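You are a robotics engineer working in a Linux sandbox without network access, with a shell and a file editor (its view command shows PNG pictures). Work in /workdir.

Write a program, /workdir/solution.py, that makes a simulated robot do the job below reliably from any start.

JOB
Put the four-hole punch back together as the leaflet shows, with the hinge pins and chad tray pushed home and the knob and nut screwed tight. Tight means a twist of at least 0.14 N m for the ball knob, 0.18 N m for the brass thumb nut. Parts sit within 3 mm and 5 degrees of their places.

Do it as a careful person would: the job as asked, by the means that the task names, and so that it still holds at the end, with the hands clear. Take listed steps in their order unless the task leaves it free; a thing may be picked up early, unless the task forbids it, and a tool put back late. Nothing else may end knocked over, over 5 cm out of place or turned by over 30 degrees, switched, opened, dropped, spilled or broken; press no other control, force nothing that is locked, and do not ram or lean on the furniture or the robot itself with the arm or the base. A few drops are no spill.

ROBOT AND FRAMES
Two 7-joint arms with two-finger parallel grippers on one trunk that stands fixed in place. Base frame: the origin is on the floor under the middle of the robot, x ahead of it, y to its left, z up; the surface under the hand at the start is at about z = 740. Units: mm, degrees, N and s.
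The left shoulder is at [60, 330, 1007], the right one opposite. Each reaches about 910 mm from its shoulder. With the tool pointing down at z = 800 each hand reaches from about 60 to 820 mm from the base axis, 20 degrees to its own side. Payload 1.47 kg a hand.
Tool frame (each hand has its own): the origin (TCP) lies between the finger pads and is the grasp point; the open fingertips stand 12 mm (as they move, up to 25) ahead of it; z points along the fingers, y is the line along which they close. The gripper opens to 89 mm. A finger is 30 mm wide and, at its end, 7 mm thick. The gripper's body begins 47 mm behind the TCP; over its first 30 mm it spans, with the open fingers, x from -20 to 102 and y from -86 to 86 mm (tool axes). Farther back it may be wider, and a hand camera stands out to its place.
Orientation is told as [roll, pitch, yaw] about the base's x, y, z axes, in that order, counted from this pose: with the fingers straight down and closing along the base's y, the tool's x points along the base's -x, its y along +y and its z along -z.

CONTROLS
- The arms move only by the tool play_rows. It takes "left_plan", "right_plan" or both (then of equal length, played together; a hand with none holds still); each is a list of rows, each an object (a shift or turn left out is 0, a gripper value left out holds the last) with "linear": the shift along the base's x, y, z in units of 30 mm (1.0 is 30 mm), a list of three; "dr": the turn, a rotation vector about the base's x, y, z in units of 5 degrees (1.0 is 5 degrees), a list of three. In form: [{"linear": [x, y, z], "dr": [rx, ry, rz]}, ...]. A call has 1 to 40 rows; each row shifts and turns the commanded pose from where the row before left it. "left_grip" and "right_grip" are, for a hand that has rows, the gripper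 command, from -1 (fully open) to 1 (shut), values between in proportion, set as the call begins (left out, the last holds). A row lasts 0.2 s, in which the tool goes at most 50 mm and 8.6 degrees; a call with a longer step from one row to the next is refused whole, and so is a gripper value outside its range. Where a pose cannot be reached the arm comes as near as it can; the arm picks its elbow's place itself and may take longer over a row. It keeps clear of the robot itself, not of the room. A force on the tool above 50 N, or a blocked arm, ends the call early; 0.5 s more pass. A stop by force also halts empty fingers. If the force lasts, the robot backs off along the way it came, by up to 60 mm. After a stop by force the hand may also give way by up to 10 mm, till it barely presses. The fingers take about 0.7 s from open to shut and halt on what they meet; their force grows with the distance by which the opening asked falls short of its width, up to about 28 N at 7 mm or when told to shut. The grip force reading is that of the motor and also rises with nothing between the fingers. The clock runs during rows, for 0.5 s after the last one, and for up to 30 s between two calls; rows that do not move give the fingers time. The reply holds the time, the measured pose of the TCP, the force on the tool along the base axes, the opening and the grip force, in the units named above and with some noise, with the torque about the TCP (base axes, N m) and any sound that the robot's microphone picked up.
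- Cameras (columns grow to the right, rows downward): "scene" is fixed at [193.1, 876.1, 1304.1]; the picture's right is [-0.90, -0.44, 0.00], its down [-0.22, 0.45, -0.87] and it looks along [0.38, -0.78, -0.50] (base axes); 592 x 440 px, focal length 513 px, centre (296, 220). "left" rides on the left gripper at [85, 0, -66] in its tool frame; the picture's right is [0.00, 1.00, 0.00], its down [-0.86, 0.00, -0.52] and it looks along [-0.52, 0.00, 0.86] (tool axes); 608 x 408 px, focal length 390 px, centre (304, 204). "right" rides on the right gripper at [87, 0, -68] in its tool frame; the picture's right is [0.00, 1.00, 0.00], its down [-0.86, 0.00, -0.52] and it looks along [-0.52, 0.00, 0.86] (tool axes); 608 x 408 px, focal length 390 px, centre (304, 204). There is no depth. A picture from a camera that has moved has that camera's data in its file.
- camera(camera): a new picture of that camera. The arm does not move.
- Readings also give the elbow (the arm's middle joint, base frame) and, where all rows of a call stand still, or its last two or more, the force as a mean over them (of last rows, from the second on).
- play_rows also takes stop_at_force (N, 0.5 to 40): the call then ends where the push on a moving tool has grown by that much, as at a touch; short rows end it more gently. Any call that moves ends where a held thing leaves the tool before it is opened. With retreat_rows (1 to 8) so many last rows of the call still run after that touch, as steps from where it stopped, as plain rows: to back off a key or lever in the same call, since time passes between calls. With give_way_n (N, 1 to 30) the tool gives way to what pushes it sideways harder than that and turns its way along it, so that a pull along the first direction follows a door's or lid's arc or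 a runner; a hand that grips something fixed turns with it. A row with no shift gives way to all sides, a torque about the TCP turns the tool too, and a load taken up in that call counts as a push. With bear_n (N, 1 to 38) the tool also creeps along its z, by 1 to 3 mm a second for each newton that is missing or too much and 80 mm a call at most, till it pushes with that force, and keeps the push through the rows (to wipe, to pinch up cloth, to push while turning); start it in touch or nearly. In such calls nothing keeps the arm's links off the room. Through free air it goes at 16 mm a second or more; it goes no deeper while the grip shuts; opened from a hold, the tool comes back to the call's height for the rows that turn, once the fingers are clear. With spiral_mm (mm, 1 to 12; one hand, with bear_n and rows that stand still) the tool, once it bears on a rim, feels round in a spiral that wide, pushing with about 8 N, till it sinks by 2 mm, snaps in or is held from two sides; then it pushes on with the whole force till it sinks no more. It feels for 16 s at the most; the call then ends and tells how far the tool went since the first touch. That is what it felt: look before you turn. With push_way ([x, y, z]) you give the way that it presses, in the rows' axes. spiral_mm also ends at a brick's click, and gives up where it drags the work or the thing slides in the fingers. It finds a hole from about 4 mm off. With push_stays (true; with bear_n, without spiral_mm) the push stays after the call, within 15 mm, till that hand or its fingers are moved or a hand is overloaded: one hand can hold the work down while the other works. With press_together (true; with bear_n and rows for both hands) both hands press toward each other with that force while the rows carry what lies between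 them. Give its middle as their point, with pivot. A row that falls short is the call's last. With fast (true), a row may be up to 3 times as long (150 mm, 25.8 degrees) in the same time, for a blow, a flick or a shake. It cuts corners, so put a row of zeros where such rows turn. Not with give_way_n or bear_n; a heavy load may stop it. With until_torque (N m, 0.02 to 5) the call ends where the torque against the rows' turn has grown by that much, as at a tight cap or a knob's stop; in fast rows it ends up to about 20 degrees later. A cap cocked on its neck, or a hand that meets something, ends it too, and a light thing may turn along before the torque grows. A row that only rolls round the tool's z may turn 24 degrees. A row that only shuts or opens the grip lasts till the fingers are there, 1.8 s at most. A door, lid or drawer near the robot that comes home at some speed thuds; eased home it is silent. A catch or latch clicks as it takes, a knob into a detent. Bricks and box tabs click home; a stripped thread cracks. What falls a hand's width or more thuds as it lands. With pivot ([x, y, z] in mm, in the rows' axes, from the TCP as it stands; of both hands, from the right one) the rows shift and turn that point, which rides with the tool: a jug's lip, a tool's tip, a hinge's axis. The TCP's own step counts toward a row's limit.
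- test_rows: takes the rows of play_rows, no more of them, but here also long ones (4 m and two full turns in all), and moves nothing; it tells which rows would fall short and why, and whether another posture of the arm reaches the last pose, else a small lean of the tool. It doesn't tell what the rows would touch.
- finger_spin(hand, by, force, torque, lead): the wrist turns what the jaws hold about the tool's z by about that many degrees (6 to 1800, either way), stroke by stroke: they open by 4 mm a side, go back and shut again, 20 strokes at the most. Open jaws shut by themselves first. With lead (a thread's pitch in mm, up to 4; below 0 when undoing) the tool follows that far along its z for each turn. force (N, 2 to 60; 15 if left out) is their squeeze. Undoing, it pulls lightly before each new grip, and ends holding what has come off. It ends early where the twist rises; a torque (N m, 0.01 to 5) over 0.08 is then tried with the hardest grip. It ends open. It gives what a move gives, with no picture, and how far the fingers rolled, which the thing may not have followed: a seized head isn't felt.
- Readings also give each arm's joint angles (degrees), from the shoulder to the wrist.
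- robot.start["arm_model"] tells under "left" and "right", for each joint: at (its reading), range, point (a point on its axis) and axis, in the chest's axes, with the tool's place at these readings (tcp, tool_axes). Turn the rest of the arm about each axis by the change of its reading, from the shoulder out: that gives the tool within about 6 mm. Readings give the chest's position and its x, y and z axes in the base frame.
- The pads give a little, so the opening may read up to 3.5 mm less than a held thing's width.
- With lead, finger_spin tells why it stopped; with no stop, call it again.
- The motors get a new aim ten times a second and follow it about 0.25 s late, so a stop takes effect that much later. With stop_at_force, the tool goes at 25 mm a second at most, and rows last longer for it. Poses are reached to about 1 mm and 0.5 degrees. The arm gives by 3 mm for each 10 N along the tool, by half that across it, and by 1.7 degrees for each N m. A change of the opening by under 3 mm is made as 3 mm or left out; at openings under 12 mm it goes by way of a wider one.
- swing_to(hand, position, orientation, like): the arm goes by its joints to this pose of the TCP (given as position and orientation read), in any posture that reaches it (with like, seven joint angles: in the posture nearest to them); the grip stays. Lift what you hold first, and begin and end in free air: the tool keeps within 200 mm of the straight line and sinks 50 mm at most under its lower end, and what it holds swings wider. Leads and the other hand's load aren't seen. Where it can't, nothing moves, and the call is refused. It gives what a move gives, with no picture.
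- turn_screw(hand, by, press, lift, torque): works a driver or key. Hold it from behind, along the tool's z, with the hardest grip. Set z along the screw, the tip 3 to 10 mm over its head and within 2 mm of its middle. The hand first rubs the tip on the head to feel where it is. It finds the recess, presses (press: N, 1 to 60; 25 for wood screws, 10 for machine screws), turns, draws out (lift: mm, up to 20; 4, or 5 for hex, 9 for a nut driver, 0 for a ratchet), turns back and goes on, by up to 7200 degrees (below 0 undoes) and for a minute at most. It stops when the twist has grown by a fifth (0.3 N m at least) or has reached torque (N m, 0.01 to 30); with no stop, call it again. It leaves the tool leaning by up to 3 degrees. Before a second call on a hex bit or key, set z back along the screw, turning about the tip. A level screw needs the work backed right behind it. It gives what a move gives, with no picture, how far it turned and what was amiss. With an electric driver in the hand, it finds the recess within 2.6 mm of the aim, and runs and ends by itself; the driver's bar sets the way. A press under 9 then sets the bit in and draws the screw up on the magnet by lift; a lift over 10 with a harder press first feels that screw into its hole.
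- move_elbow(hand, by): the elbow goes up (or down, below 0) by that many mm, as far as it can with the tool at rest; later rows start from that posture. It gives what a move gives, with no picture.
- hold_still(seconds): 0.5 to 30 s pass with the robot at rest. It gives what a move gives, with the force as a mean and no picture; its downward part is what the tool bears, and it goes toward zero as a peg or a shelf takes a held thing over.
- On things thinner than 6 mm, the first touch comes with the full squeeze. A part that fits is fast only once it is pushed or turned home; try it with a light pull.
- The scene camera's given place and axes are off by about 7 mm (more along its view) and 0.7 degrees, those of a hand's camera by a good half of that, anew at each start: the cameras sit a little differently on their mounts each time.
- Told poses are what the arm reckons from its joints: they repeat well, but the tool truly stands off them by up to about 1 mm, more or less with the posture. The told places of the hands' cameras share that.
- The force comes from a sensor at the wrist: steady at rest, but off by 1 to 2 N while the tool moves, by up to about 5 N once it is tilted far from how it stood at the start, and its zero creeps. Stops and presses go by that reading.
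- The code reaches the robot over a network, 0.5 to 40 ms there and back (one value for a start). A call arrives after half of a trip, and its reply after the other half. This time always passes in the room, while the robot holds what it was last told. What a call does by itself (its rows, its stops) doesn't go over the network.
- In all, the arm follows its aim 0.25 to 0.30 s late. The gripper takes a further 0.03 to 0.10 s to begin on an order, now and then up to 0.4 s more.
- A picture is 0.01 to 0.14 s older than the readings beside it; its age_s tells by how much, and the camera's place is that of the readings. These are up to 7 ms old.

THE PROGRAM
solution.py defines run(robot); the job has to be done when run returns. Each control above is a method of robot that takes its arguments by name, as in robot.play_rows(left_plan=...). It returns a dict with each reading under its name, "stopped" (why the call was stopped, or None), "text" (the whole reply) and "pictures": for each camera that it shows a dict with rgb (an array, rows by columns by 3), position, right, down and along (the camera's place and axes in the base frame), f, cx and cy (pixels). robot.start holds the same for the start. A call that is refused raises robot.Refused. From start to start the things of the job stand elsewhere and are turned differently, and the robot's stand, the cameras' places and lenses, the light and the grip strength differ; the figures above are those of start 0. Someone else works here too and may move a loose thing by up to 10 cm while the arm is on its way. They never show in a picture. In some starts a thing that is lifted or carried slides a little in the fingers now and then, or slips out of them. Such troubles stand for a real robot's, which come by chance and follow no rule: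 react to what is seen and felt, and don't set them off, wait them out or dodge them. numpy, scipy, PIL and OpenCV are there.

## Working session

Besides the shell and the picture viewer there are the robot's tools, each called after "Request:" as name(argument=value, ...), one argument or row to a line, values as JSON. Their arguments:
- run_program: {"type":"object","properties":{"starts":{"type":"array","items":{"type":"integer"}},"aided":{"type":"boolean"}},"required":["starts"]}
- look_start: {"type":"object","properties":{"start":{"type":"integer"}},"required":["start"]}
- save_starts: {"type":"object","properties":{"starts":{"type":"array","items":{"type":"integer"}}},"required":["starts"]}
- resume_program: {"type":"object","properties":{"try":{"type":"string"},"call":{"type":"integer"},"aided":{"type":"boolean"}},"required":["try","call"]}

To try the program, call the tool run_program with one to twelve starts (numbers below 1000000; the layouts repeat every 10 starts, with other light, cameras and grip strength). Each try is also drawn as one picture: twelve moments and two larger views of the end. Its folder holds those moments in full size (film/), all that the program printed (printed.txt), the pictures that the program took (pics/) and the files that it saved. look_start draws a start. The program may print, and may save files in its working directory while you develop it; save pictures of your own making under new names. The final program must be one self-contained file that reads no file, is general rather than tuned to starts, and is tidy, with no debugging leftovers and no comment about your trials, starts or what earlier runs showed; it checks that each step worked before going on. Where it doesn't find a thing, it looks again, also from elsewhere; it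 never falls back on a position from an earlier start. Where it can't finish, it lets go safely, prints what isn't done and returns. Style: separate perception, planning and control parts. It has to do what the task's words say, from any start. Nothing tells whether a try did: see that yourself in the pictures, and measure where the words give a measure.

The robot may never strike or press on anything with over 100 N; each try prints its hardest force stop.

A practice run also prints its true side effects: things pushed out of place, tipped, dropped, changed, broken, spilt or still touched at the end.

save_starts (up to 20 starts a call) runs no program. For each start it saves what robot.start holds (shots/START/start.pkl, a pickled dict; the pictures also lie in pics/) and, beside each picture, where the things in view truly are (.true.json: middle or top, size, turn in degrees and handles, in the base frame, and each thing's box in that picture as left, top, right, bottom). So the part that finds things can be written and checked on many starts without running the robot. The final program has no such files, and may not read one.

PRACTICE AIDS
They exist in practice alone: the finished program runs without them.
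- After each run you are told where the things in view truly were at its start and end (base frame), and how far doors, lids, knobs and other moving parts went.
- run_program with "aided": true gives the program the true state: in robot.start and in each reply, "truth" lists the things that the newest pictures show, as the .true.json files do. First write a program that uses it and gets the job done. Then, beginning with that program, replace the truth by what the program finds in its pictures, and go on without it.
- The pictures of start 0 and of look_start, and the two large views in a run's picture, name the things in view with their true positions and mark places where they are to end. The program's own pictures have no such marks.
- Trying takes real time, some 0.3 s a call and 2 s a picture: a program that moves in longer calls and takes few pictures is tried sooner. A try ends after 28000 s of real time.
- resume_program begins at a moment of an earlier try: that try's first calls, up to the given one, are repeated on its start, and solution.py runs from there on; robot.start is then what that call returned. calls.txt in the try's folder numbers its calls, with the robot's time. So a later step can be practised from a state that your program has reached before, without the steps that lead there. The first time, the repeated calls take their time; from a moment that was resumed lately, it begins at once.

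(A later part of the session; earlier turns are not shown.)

View /workdir/pics/m.png

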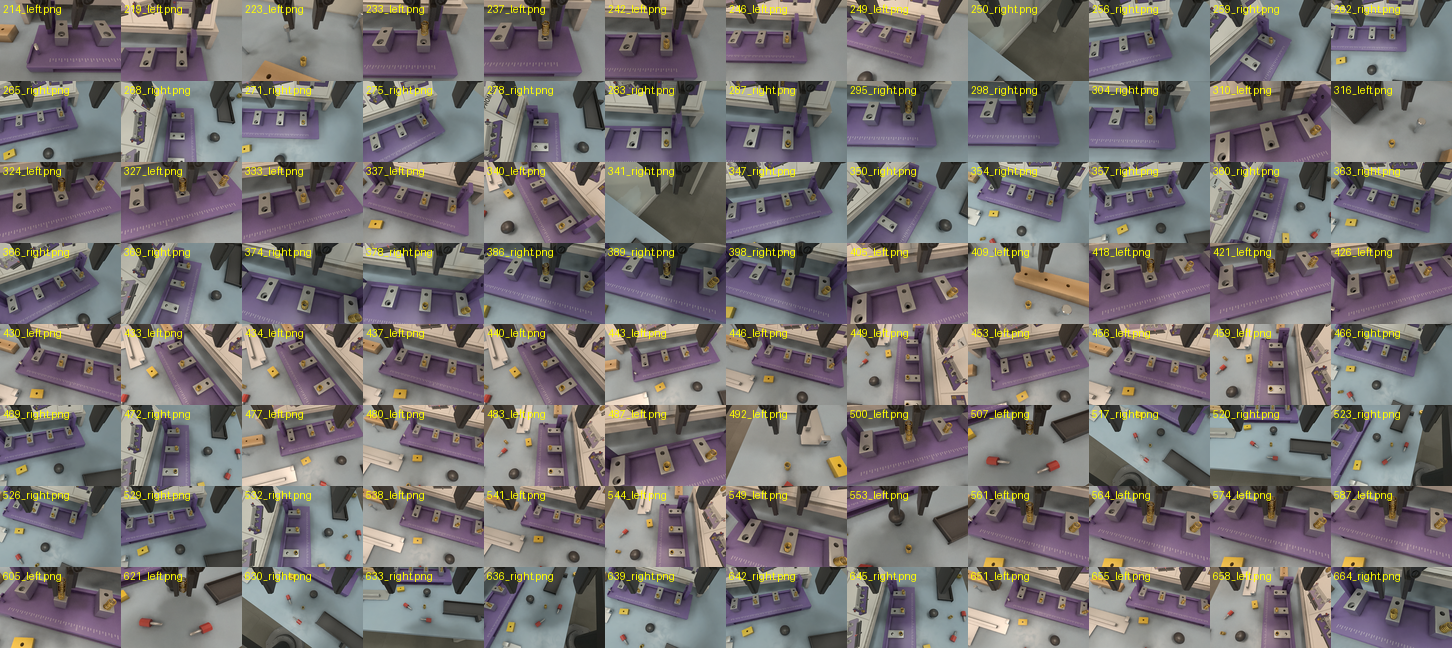

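```bash
cd /workdir/dev; wc -l src/*; cat src/50_job*
```

```text
   198 src/00_geometry.py
   267 src/10_models.py
   348 src/20_vision.py
   597 src/25_scene.py
    90 src/30_reach.py
   423 src/35_plan.py
   200 src/40_arm.py
   570 src/50_job.py
    13 src/60_run.py
  2706 total
# ======================================================================================
# Control: getting about and looking round
# ======================================================================================

# Where to look for a lost part, counted from the wall behind the leaflet's stand.
SWEEP = ((-410, 0), (-410, 240), (-110, 245), (-200, 460), (-410, 480), (-560, 240),
         (-560, 0), (-560, -240), (-410, -240), (-110, -245), (-200, -460), (-410, -480))


class Surveyor:
    """Moves the hands through free air, one at a time, and keeps the scene up to date."""

    def __init__(self, robot):
        self.link = Link(robot)
        self.arms = [Arm(self.link, name) for name in ("right", "left")]
        self.scene = self.planner = None
        self.focus = None  # where the hands last worked
        self.inspected = []  # the odd spots that were looked into in the present step

    def go(self, arm, pose, rest=2):
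        for other in self.arms:
            if other is not arm:
                self.park(other)
        self.travel(arm, pose, rest)

    def travel(self, arm, pose, rest):
        arm.raise_elbow()
        for last_try in (False, True):
            poses = self.planner.route(arm, pose) if self.planner else [pose]
            if poses and (last_try or arm.could_follow(poses)):
                arm.parked = False
                return arm.move(*poses, stride=25 if arm.load else 40, rest=rest)
            if not last_try and (poses or self.planner.clear_above(arm, arm.aim, 1)):
                arm.untangle()
        arm.give_up("has no clear way", pose)

    def park(self, arm):
        if not arm.parked:
            self.travel(arm, arm.berth, 0)
            arm.parked = True

    def look_at(self, arm, point, span, yaw, pitch, unlike=()):
        """A list with a view of the point, or an empty one if the camera cannot get there."""
        tool = self.planner.vantage(arm, point, span, yaw, pitch, unlike)
        if tool is None:
            return []
        self.go(arm, tool)
        if arm.opening < 80:
            arm.open_to(89)
        return [arm.look()]

    def begin_scene(self, bed):
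        self.scene = Scene(Thing(BED, bed, BED.rests[0]))
        self.planner = Planner(self.scene, self.arms)

    def explore(self):
        """Finds the bed, corrects the cameras by it, and finds all else on the table."""
        views = []
        for x, y in ((420, 110), (380, 260), (480, 40)):
            for arm in reversed(self.arms):
                self.go(arm, tool_pose((x, y * arm.reach.side, 1040), 0, 15))
                views.append(arm.look())
                views[-1].learn_table()
            bed = spot_bed(views, USUAL_TABLE)
            if bed is None:
                continue
            self.begin_scene(bed)
            self.scene.things.append(Thing(STAND, bed @ frame(60)))
            close = []
            for arm in self.arms:
                close += self.views_of_bed(arm)
                views += self.views_of_table(arm)
            bed = calibrate(close, BED.shape, bed)
            if edge_score(BED.shape, bed, close) > 0.42:
                self.begin_scene(bed)
                return self.scene.update(views + close[::3], bed[:3, 3], np.array([380, 660]))
        raise Lost("the bed is not to be seen")

    def views_of_bed(self, arm):
        side, bed = arm.reach.side, self.scene.bed.pose
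        for y, span, yaw, pitch in ((60, 330, 0, 5), (80, 260, 50, 10), (90, 240, 0, -15)):
            yield from self.look_at(arm, carry(bed, (0, side * y, 30)), span, side * yaw, pitch)

    def views_of_table(self, arm):
        side, bed = arm.reach.side, self.scene.bed.pose
        for x, y in ((-170, 110), (0, 200), (100, 290), (90, 450), (-170, 400)):
            point = carry(bed, (x, side * y, 0))
            yield from self.look_at(arm, point, 400, bearing(point - arm.reach.shoulder), 15)

    def nearer_arm(self, point):
        return min(self.arms, key=lambda arm: np.linalg.norm(point - arm.reach.shoulder))

    def views_of(self, point, span):
        """Views of a point from three sides."""
        arm = self.nearer_arm(point)
        ahead, views = bearing(point - arm.reach.shoulder), []
        for turn, pitch in ((10, 20), (40, 0), (110, 5)):
            views += self.look_at(arm, point, span, ahead + arm.reach.side * turn, pitch, views)
        return views

    def survey(self, point):
        """Looks at the table round a point, and there for the parts that are missing."""
        point = np.array([point[0], point[1], self.scene.table])
        views = self.views_of(point, 340)
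        if not views:
            return
        self.scene.follow_bed(views)
        self.scene.update(views, point, 220)
        for kind in self.scene.missing():
            chart = self.scene.odd_chart(kind, views, point, 220)
            if not self.scene.look_for_lying(kind, chart):
                self.inspect(kind, self.scene.leads(chart.odd_spots(range(10, 65, 6)), 0.07)[:2])

    def inspect(self, kind, leads):
        """Takes a closer look at the leads, till a part of that kind is found."""
        for point in leads:
            if all(np.linalg.norm((point - other)[:2]) > 15 for other in self.inspected):
                chart = self.scene.odd_chart(kind, self.views_of(point, 250), point, 60)
                for nearby in self.scene.leads(chart.odd_spots(range(6, 80, 4)), 0.05)[:1]:
                    if self.scene.look_for_leaning(kind, chart, nearby):
                        return
                self.inspected.append(point)

    def find(self, kind):
        """The loose parts of that kind.

        If none is known, it searches the whole table, then where one seemed to be, and at
        last goes by its best hunch.
        """
        places = [carry(self.scene.wall, (x, y, 0)) for x, y in SWEEP]
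        while not self.scene.loose(kind):
            if places or self.scene.mirages:
                self.survey((places or self.scene.mirages).pop(0))
            elif not self.scene.trust_hunch(kind):
                raise Lost(f"no loose {kind.name} is to be seen")
        # Seats are filled from the right, so parts far from the left arm are used up first.
        return sorted(self.scene.loose(kind), key=lambda thing: (
            thing.spot[2, 3] < self.scene.table + 1,
            -np.linalg.norm(thing.centre - self.arms[1].reach.shoulder)))


# ======================================================================================
# Control: taking and setting down parts
# ======================================================================================

class Handler(Surveyor):
    """Picks parts up, sets them down, and gets out of trouble."""

    def line_up(self, kind, goal):
        """A part and its transfer to the goal. If need be, it is first laid down anew."""
        for _ in range(6):
            thing, plan = self.choose(self.find(kind), goal)
            if plan is None:
                self.make_room(thing)
            elif plan.rest:
                self.lay_anew(thing, plan)
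            else:
                return thing, plan
        raise Trouble(f"the {kind.name} does not come to lie well")

    def choose(self, things, goal):
        """The first of the things that is easy to bring to the goal, or else the easiest."""
        options = []
        for thing in things:
            plan = self.planner.transfer(thing, goal)
            if plan and plan.cost < EASY:
                return thing, plan
            options.append((plan.cost if plan else np.inf, thing))
        for slide, (_, thing) in itertools.product((0, SLIDE), sorted(options, key=first)):
            plan = self.planner.transfer(thing, goal, self.planner.halts(thing), slide)
            if plan:
                return thing, plan
        return things[0], None

    def lay_anew(self, thing, plan):
        self.set_down(self.pick(thing, plan), plan.put @ plan.grasp.held, plan.rest)

    def make_room(self, thing):
        """Gets a part out of a tight place, or else takes its neighbour away."""
        self.focus = thing.centre
        for plan_for, carry_out in ((self.planner.drag, self.drag),
                                    (self.planner.eviction, self.lay_anew)):
            plan = plan_for(thing)
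            if plan:
                carry_out(*plan)
                return self.survey(thing.centre)
        self.scene.dismiss(thing)
        raise Trouble(f"no hand can bring the {thing.kind.name} there")

    def drag(self, arm, tool, shift):
        """Slides a part along under the tips of shut fingers."""
        arm.open_to(0)
        self.approach(arm, shifted(tool, 30 * UP))
        arm.feel(shifted(tool, -8 * UP), 3, 1.4)
        arm.setbacks.append(tool)
        goal = shifted(arm.aim, shift - 2.5 * UP)
        arm.play(arm.rows([shifted(arm.aim, -2.5 * UP), goal], 3), stop_at_force=FIRM)
        arm.aim, arm.way_out = arm.pose, shifted(arm.pose, 30 * UP)
        self.withdraw(arm)

    def pick(self, thing, plan):
        """Looks at the part from close by, and grips it; gives the arm."""
        arm, offset = plan.arm, inverse(thing.pose) @ plan.pick
        self.focus = thing.centre
        arm.open_to(plan.opening)
        above = shifted(plan.pick, plan.slide + (120 if thing.kind.large else LIFT) * UP)
        self.go(arm, self.planner.overlook(arm, above, thing.centre))
        if not self.scene.confirms(thing, arm.look()):
            if thing in self.scene.things:
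                arm.setbacks.append(plan.pick)
            raise Trouble(f"the {thing.kind.name} does not lie as it did")
        tool = thing.pose @ offset
        self.approach(arm, shifted(tool, plan.slide if plan.slide.any() else 30 * UP), rest=0)
        arm.reach_for(tool)
        error = inverse(arm.pose) @ tool
        arm.open_to(0)
        if not -4 < arm.opening - plan.grasp.width < 2:
            arm.open_to(plan.opening)
            self.scene.dismiss(thing)
            raise Trouble(f"the fingers missed the {thing.kind.name}")
        self.scene.things.remove(thing)
        arm.load, arm.way_out = thing, None
        arm.resting = inverse(thing.spot) @ tool @ plan.grasp.held
        error = frame(error[0, 3], 0, error[2, 3], pitch=np.degrees(error[0, 2]))
        arm.grasp, arm.held = plan.grasp, error @ plan.grasp.held
        if plan.slide.any():
            arm.move(shifted(arm.aim, plan.slide), stride=6)
        return arm

    def approach(self, arm, pose, rest=2):
        """Goes to where close work begins, and notes that as the way out of it."""
        self.go(arm, pose, rest)
        arm.way_out = pose

    def withdraw(self, arm):
        pose, arm.way_out = arm.way_out, None
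        if pose is not None:
            arm.move(pose, stride=15, rest=2)

    def study_load(self, arm):
        """Finds how the load sits in the fingers; gives the view."""
        view = arm.look()
        arm.held = self.scene.fit_load(arm.load, arm.held, arm.grasp.pinch, view)
        return view

    def set_down(self, arm, pose, rest):
        """Carries the load to that pose on the table, and leaves it there."""
        arm.lift()
        tool = pose @ inverse(arm.grasp.held)
        self.approach(arm, shifted(tool, LIFT * UP))
        self.focus = pose[:3, 3]
        self.study_load(arm)
        if self.planner.admits(arm, pose @ inverse(arm.held)):
            tool = pose @ inverse(arm.held)
            arm.move(shifted(tool, LIFT * UP), shifted(tool, 20 * UP))
        depth = min(12, self.planner.headroom(tool, arm.opening) + 6)
        arm.feel(shifted(tool, -depth * UP), 4, 2.5)
        thing = self.let_go(arm)
        thing.pose, thing.rest = pose, rest
        self.scene.things.append(thing)
        self.withdraw(arm)

    def let_go(self, arm):
        arm.open_to(arm.opening + RELEASE_PLAY + 1)
        thing, arm.load = arm.load, None
        return thing

    def empty_hands(self):
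        """Backs out of close work, and sets down whatever is still held."""
        for arm in self.arms:
            if arm.load and not arm.holds():
                arm.load, self.focus = None, arm.pose[:3, 3]
            self.withdraw(arm)
            if arm.load:
                self.set_down(arm, self.planner.put_aside(arm), arm.load.rest)

    def take_stock(self):
        """Looks at the place where things went wrong, and on the bed for what is missing."""
        self.survey(self.focus)
        for y in (-80, 80):
            if self.scene.missing():
                self.survey(carry(self.scene.bed.pose, (-20, y, 0)))

    def stand_down(self):
        """Ends with both hands empty and away from the work."""
        for _ in range(3):
            with contextlib.suppress(Trouble):
                self.empty_hands()
                for arm in self.arms:
                    self.park(arm)
                return


# ======================================================================================
# Control: the steps of the leaflet
# ======================================================================================

FIRM = 14.0  # N, to push a part home without pushing the bed away

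# How far in front of its seat a part is offered. The lever has to clear the backstop, and the
# others catch less on their pegs from that side.
AHEAD = {LEVER: 2.0, HEAD: 0.6, KNOB: 0.6, STOP: 0.5, NUT: 0.3}

# Where to try when a part is blocked: across and along the line on which the fingers close.
ROUND_ABOUT = ([(0, 0), (1.2, 0), (-1.2, 0)], [(0, 0), (0, 1.2), (0, -1.2)],
               [(1.2, 1.2), (1.2, -1.2), (-1.2, -1.2), (-1.2, 1.2)], [(2.4, 0), (-2.4, 0)])
UP_AND_DOWN = [(z, 0) for z in (0, 0.5, -0.5, 1, -1, 0.25, -0.25, 1.5, -1.5, 2, -2)]
SIDE_TO_SIDE = [(0, y) for y in (0, 1.2, -1.2, 2.4, -2.4)]


class Job(Handler):
    """Fills the seats in the order of the leaflet."""

    def __init__(self, robot):
        super().__init__(robot)
        self.done = []

    def persist(self, step):
        """Does a step, and does it over after trouble."""
        self.inspected.clear()
        if self.scene:
            self.scene.begin_step()
        for arm in self.arms:
            arm.setbacks.clear()
        for attempt in range(8):
            try:
                if attempt:
                    self.recover()
                return step()
            except (Trouble, ValueError, cv2.error) as trouble:  # also a fit with nothing to go by
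                print(f"Trouble: {trouble}.")
        raise Lost("the same step failed again and again")

    def recover(self):
        """Gets ready to go on after trouble."""
        self.empty_hands()
        if self.focus is not None:
            self.check_next_seat()
            self.check_springs()
            self.take_stock()

    def near_focus(self, seat):
        return np.linalg.norm(self.scene.pose_of(seat)[:2, 3] - self.focus[:2]) < 70

    def check_springs(self):
        """A spring that has been knocked off is to be fitted again."""
        for seat in leaflet():
            if (seat.kind is SPRING and seat.name in self.done and self.near_focus(seat)
                    and not self.scene.fitted(seat.name.replace(SPRING.name, PIN.name))
                    and not self.looks_fitted(self.nearer_arm(self.focus), seat)):
                self.scene.things.remove(self.scene.fitted(seat.name))
                self.done.remove(seat.name)

    def check_next_seat(self):
        """A part that was lost right over its seat may have fallen into it."""
        seat = self.left_to_do()[0]
        if (seat.kind in self.scene.missing() and self.near_focus(seat)
                and not self.scene.fitted(seat.name)):
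            self.scene.put_in(Thing(seat.kind, None), seat)
            if not self.looks_fitted(self.nearer_arm(self.focus), seat, seat.thread, 0.42):
                self.scene.things.remove(self.scene.fitted(seat.name))

    def left_to_do(self):
        return [seat for seat in leaflet() if seat.name not in self.done]

    def assemble(self):
        for _ in range(2 * len(leaflet())):
            if self.left_to_do():
                self.persist(self.fill_next)
        for seat in leaflet():
            if seat.kind is HINGE_PIN and KNOB.name in self.done:
                self.done.remove(seat.name)  # turning the knob works these pins out a little
                self.persist(partial(self.push_home, seat))
                self.done.append(seat.name)

    def fill_next(self):
        seat = self.left_to_do()[0]
        if not self.scene.fitted(seat.name):
            if seat.kind is LEVER:
                self.clear_front()
            if seat.kind is HINGE_PIN:
                self.square_lever(np.sign(seat.place[1, 3]))
            (self.start_tray if seat.kind is TRAY else self.install)(seat)
        if seat.thread:
            self.tighten(seat)
        if seat.kind is TRAY:
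            self.push_home(seat)
        self.done.append(seat.name)

    def clear_front(self):
        """Moves the stop and the nut aside, if the knob would be in the way of taking them."""
        for thing in self.scene.loose(STOP) + self.scene.loose(NUT):
            plan = self.planner.under_knob(thing.centre) and self.planner.removal(thing)
            if plan:
                self.lay_anew(thing, plan)

    def install(self, seat):
        """Brings a part to its seat and puts it in; a knob or nut, as far as its thread."""
        goal = self.planner.goal_of(seat)
        thing, plan = self.line_up(seat.kind, goal)
        arm, way, hover = plan.arm, -unit(goal.back), shifted(plan.put, goal.back)
        twin = inverse(goal.pose) @ plan.put @ plan.grasp.held
        proud = seat.thread
        ahead = AHEAD.get(seat.kind, 0) * self.scene.bed.pose[:3, 0]
        arm.open_to(plan.opening)
        self.go(arm, self.planner.overlook(arm, hover, goal.pose[:3, 3] + goal.back / 2))
        overview = arm.look()
        self.pick(thing, plan).lift()
        self.go(arm, shifted(hover, -12 * way))
        self.study_load(arm)
        for offsets in ROUND_ABOUT:
            tool = goal.pose @ twin @ inverse(arm.held)
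            if arm.load.score < 0.15 or not self.planner.admits(arm, tool):
                raise Trouble(f"the {seat.name} has slid too far in the fingers")
            self.approach(arm, shifted(tool, goal.back))
            self.scene.refit(seat, [overview, self.study_load(arm)])
            self.focus = goal.pose[:3, 3]
            if self.scene.bed.evidence < -0.05:
                raise Trouble("the bed is not where it was")
            pose = shifted(self.scene.pose_of(seat) @ twin, -proud * way - ahead)
            if self.insert(arm, pose @ inverse(arm.held), way, seat.depth - proud, offsets,
                           3.5 if proud else 6):
                break
            self.withdraw(arm)
        else:
            arm.setbacks.append(plan.put)
            raise Trouble(f"the {seat.name} does not go in")
        if seat.kind is HINGE_PIN:
            arm.feel(shifted(arm.aim, 25 * way), FIRM, 1.4)
        self.scene.put_in(self.let_go(arm), seat)
        if seat.kind is LEVER:
            middle = shifted(arm.aim, ahead)
            arm.feel(shifted(middle, 10 * ahead), 8, 1.5)
            arm.move(middle)
        arm.way_out = shifted(arm.aim, 40 * UP)
        self.withdraw(arm)
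        if not self.looks_fitted(arm, seat, proud):
            self.scene.things.remove(thing)
            raise Trouble(f"the {seat.name} is not in its seat")

    def insert(self, arm, tool, way, depth, offsets, force, overshoot=12.0):
        """Leads the load along the way till the tool is at that pose; tells if it got there.

        Where it is blocked, it backs off and tries again, to the side to which it was
        pushed or else at the next offset.
        """
        sides = np.array([np.cross(way, tool[:3, 1]), tool[:3, 1]])
        offsets = list(np.array(offsets) @ sides)
        offset, short, free = offsets.pop(0), depth, None
        for _ in range(len(offsets) + 4):
            arm.move(shifted(tool, offset - (short + 3) * way))
            free = arm.force if free is None else free
            arm.feel(shifted(tool, offset + overshoot * way), force, 1.4)
            short = (tool[:3, 3] - arm.pose[:3, 3]) @ way
            push = sides @ (arm.force - free) @ sides
            if short < (3.5 if arm.load.kind in (HEAD, PIN, HINGE_PIN) else 2.5):
                return True
            if np.linalg.norm(push) > 1 and overshoot:
                offset = offset + 0.8 * unit(push)
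            elif offsets:
                offset = offsets.pop(0)
            else:
                break
        return False

    def looks_fitted(self, arm, seat, proud=0.0, least=0.3):
        """Whether the part is seen in its seat, from where the hand is or from elsewhere."""
        def views():
            yield arm.look()
            for yaw in (10, 60):
                yield from self.look_at(arm, middle, 220, arm.reach.side * yaw, 0)

        middle = self.scene.fitted(seat.name).centre
        return any(self.scene.shows_fitted(seat, view, proud, least) for view in views())

    def tighten(self, seat):
        """Turns the knob or nut, stroke by stroke, till it stands the full torque twice."""
        thing = self.scene.fitted(seat.name)
        grasp = grasps(seat.kind)[0]
        wide = grasp.width + RELEASE_PLAY
        plan = self.planner.wrench((thing.pose @ inverse(grasp.held))[:3, 3] + UP, wide, thing)
        if plan is None:
            raise Trouble(f"no hand can turn the {seat.name}")
        arm, tool, stroke = plan
        arm.open_to(wide)
        self.approach(arm, shifted(tool @ frame(yaw=stroke / 2), 30 * UP), rest=0)
        arm.reach_for(tool @ frame(yaw=stroke / 2))
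        arm.open_to(0)
        if abs(arm.opening - grasp.width) > 3:
            arm.open_to(wide)
            self.scene.things.remove(thing)
            raise Trouble(f"the fingers missed the {seat.name}")
        centred = shifted(arm.aim, (arm.pose[:3, 3] - arm.aim[:3, 3]) * [1, 1, 0])
        arm.open_to(wide)
        arm.move(centred)
        angle, turned = stroke / 2, 0
        stages = [(0.12, 22), (0.28, 2), (0.28, 2)]
        while stages and turned < 12 * 360:
            arm.roll(-angle, wide)
            torque, step = stages[0]
            angle, stopped = arm.roll(stroke, 0, step, until_torque=torque)
            turned += angle
            if stopped:
                stages.pop(0)
        arm.roll(stroke / 2 - angle, wide)
        self.withdraw(arm)
        if stages or not self.looks_fitted(arm, seat, seat.thread / 4):
            raise Trouble(f"the {seat.name} does not screw home")

    def start_tray(self, seat):
        """Lays the tray before the bed, takes it anew, and leads it in corner first."""
        doorstep = self.planner.doorstep(seat)
        self.set_down(self.pick(*self.line_up(TRAY, doorstep)), doorstep.pose, TRAY.rests[0])
        goal = self.planner.goal_of(seat)
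        arm, way = self.pick(*self.line_up(TRAY, goal)), -unit(goal.back)
        level = arm.load.pose[2, 3] + SLOT_FLOOR + 0.4
        mouth = self.scene.pose_of(seat) @ frame(-seat.depth)
        mouth[2, 3] = level

        def tool(depth, skew):
            return (mouth @ frame(seat.depth + depth, yaw=skew) @ frame(-seat.depth)
                    @ inverse(arm.held))

        arm.move(tool(-DOORSTEP, 0))
        arm.way_out = arm.aim
        for depth, skew, reach, offsets in ((3, 3, 10, UP_AND_DOWN), (16, 3, 9, SIDE_TO_SIDE),
                                            (seat.depth - TRAY_LEFT_OUT, 0, 8, SIDE_TO_SIDE)):
            if not self.insert(arm, tool(depth, skew), way, reach, offsets, 3, overshoot=0):
                raise Trouble(f"the {seat.name} does not go in")
            mouth = shifted(mouth, np.cross(way, np.cross(
                arm.aim[:3, 3] - tool(depth, skew)[:3, 3], way)))
        self.scene.put_in(self.let_go(arm), seat, TRAY_LEFT_OUT)
        arm.way_out = shifted(arm.aim, -30 * way)
        self.withdraw(arm)

    def push(self, seat, way, force, aside=0):
        """Pushes a fitted part with shut fingers.

        Gives the arm, or None if neither can get there, and how far from home the part stopped.
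        """
        way, (butt, tilts) = self.scene.bed.pose[:3, :3] @ way, BUTTS[seat.kind]
        point = carry(self.scene.pose_of(seat) @ frame(y=aside), butt)
        arm, tool = self.planner.prod(point, way, tilts, self.scene.fitted(seat.name))
        if arm is None:
            return None, 0.0
        self.focus = point
        arm.open_to(20)
        self.approach(arm, shifted(tool, -RUN_UP * way))
        arm.open_to(0)
        arm.feel(shifted(tool, 25 * way), force, 2)
        short = (tool[:3, 3] - arm.pose[:3, 3]) @ way
        self.withdraw(arm)
        if abs(short) > 2.5:
            arm.setbacks.append(tool)
        return arm, short

    def square_lever(self, side):
        """Sets that end of the lever back against its stop, where its bore meets the post's."""
        seat = next(seat for seat in leaflet() if seat.kind is LEVER)
        self.push(seat, (1, 0, 0), 6, 85 * side)

    def push_home(self, seat):
        """Pushes the tray or a hinge pin home by its end."""
        arm, short = self.push(seat, seat.way, FIRM)
        if arm is None:
            raise Trouble(f"no hand can push the {seat.name}")
        way = self.scene.bed.pose[:3, :3] @ seat.way
        self.scene.fitted(seat.name).pose = shifted(self.scene.pose_of(seat), -max(short, 0) * way)
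        if short < -6 or (short > 2.5 and not self.looks_fitted(arm, seat)):
            raise Trouble(f"the {seat.name} does not go home")
```

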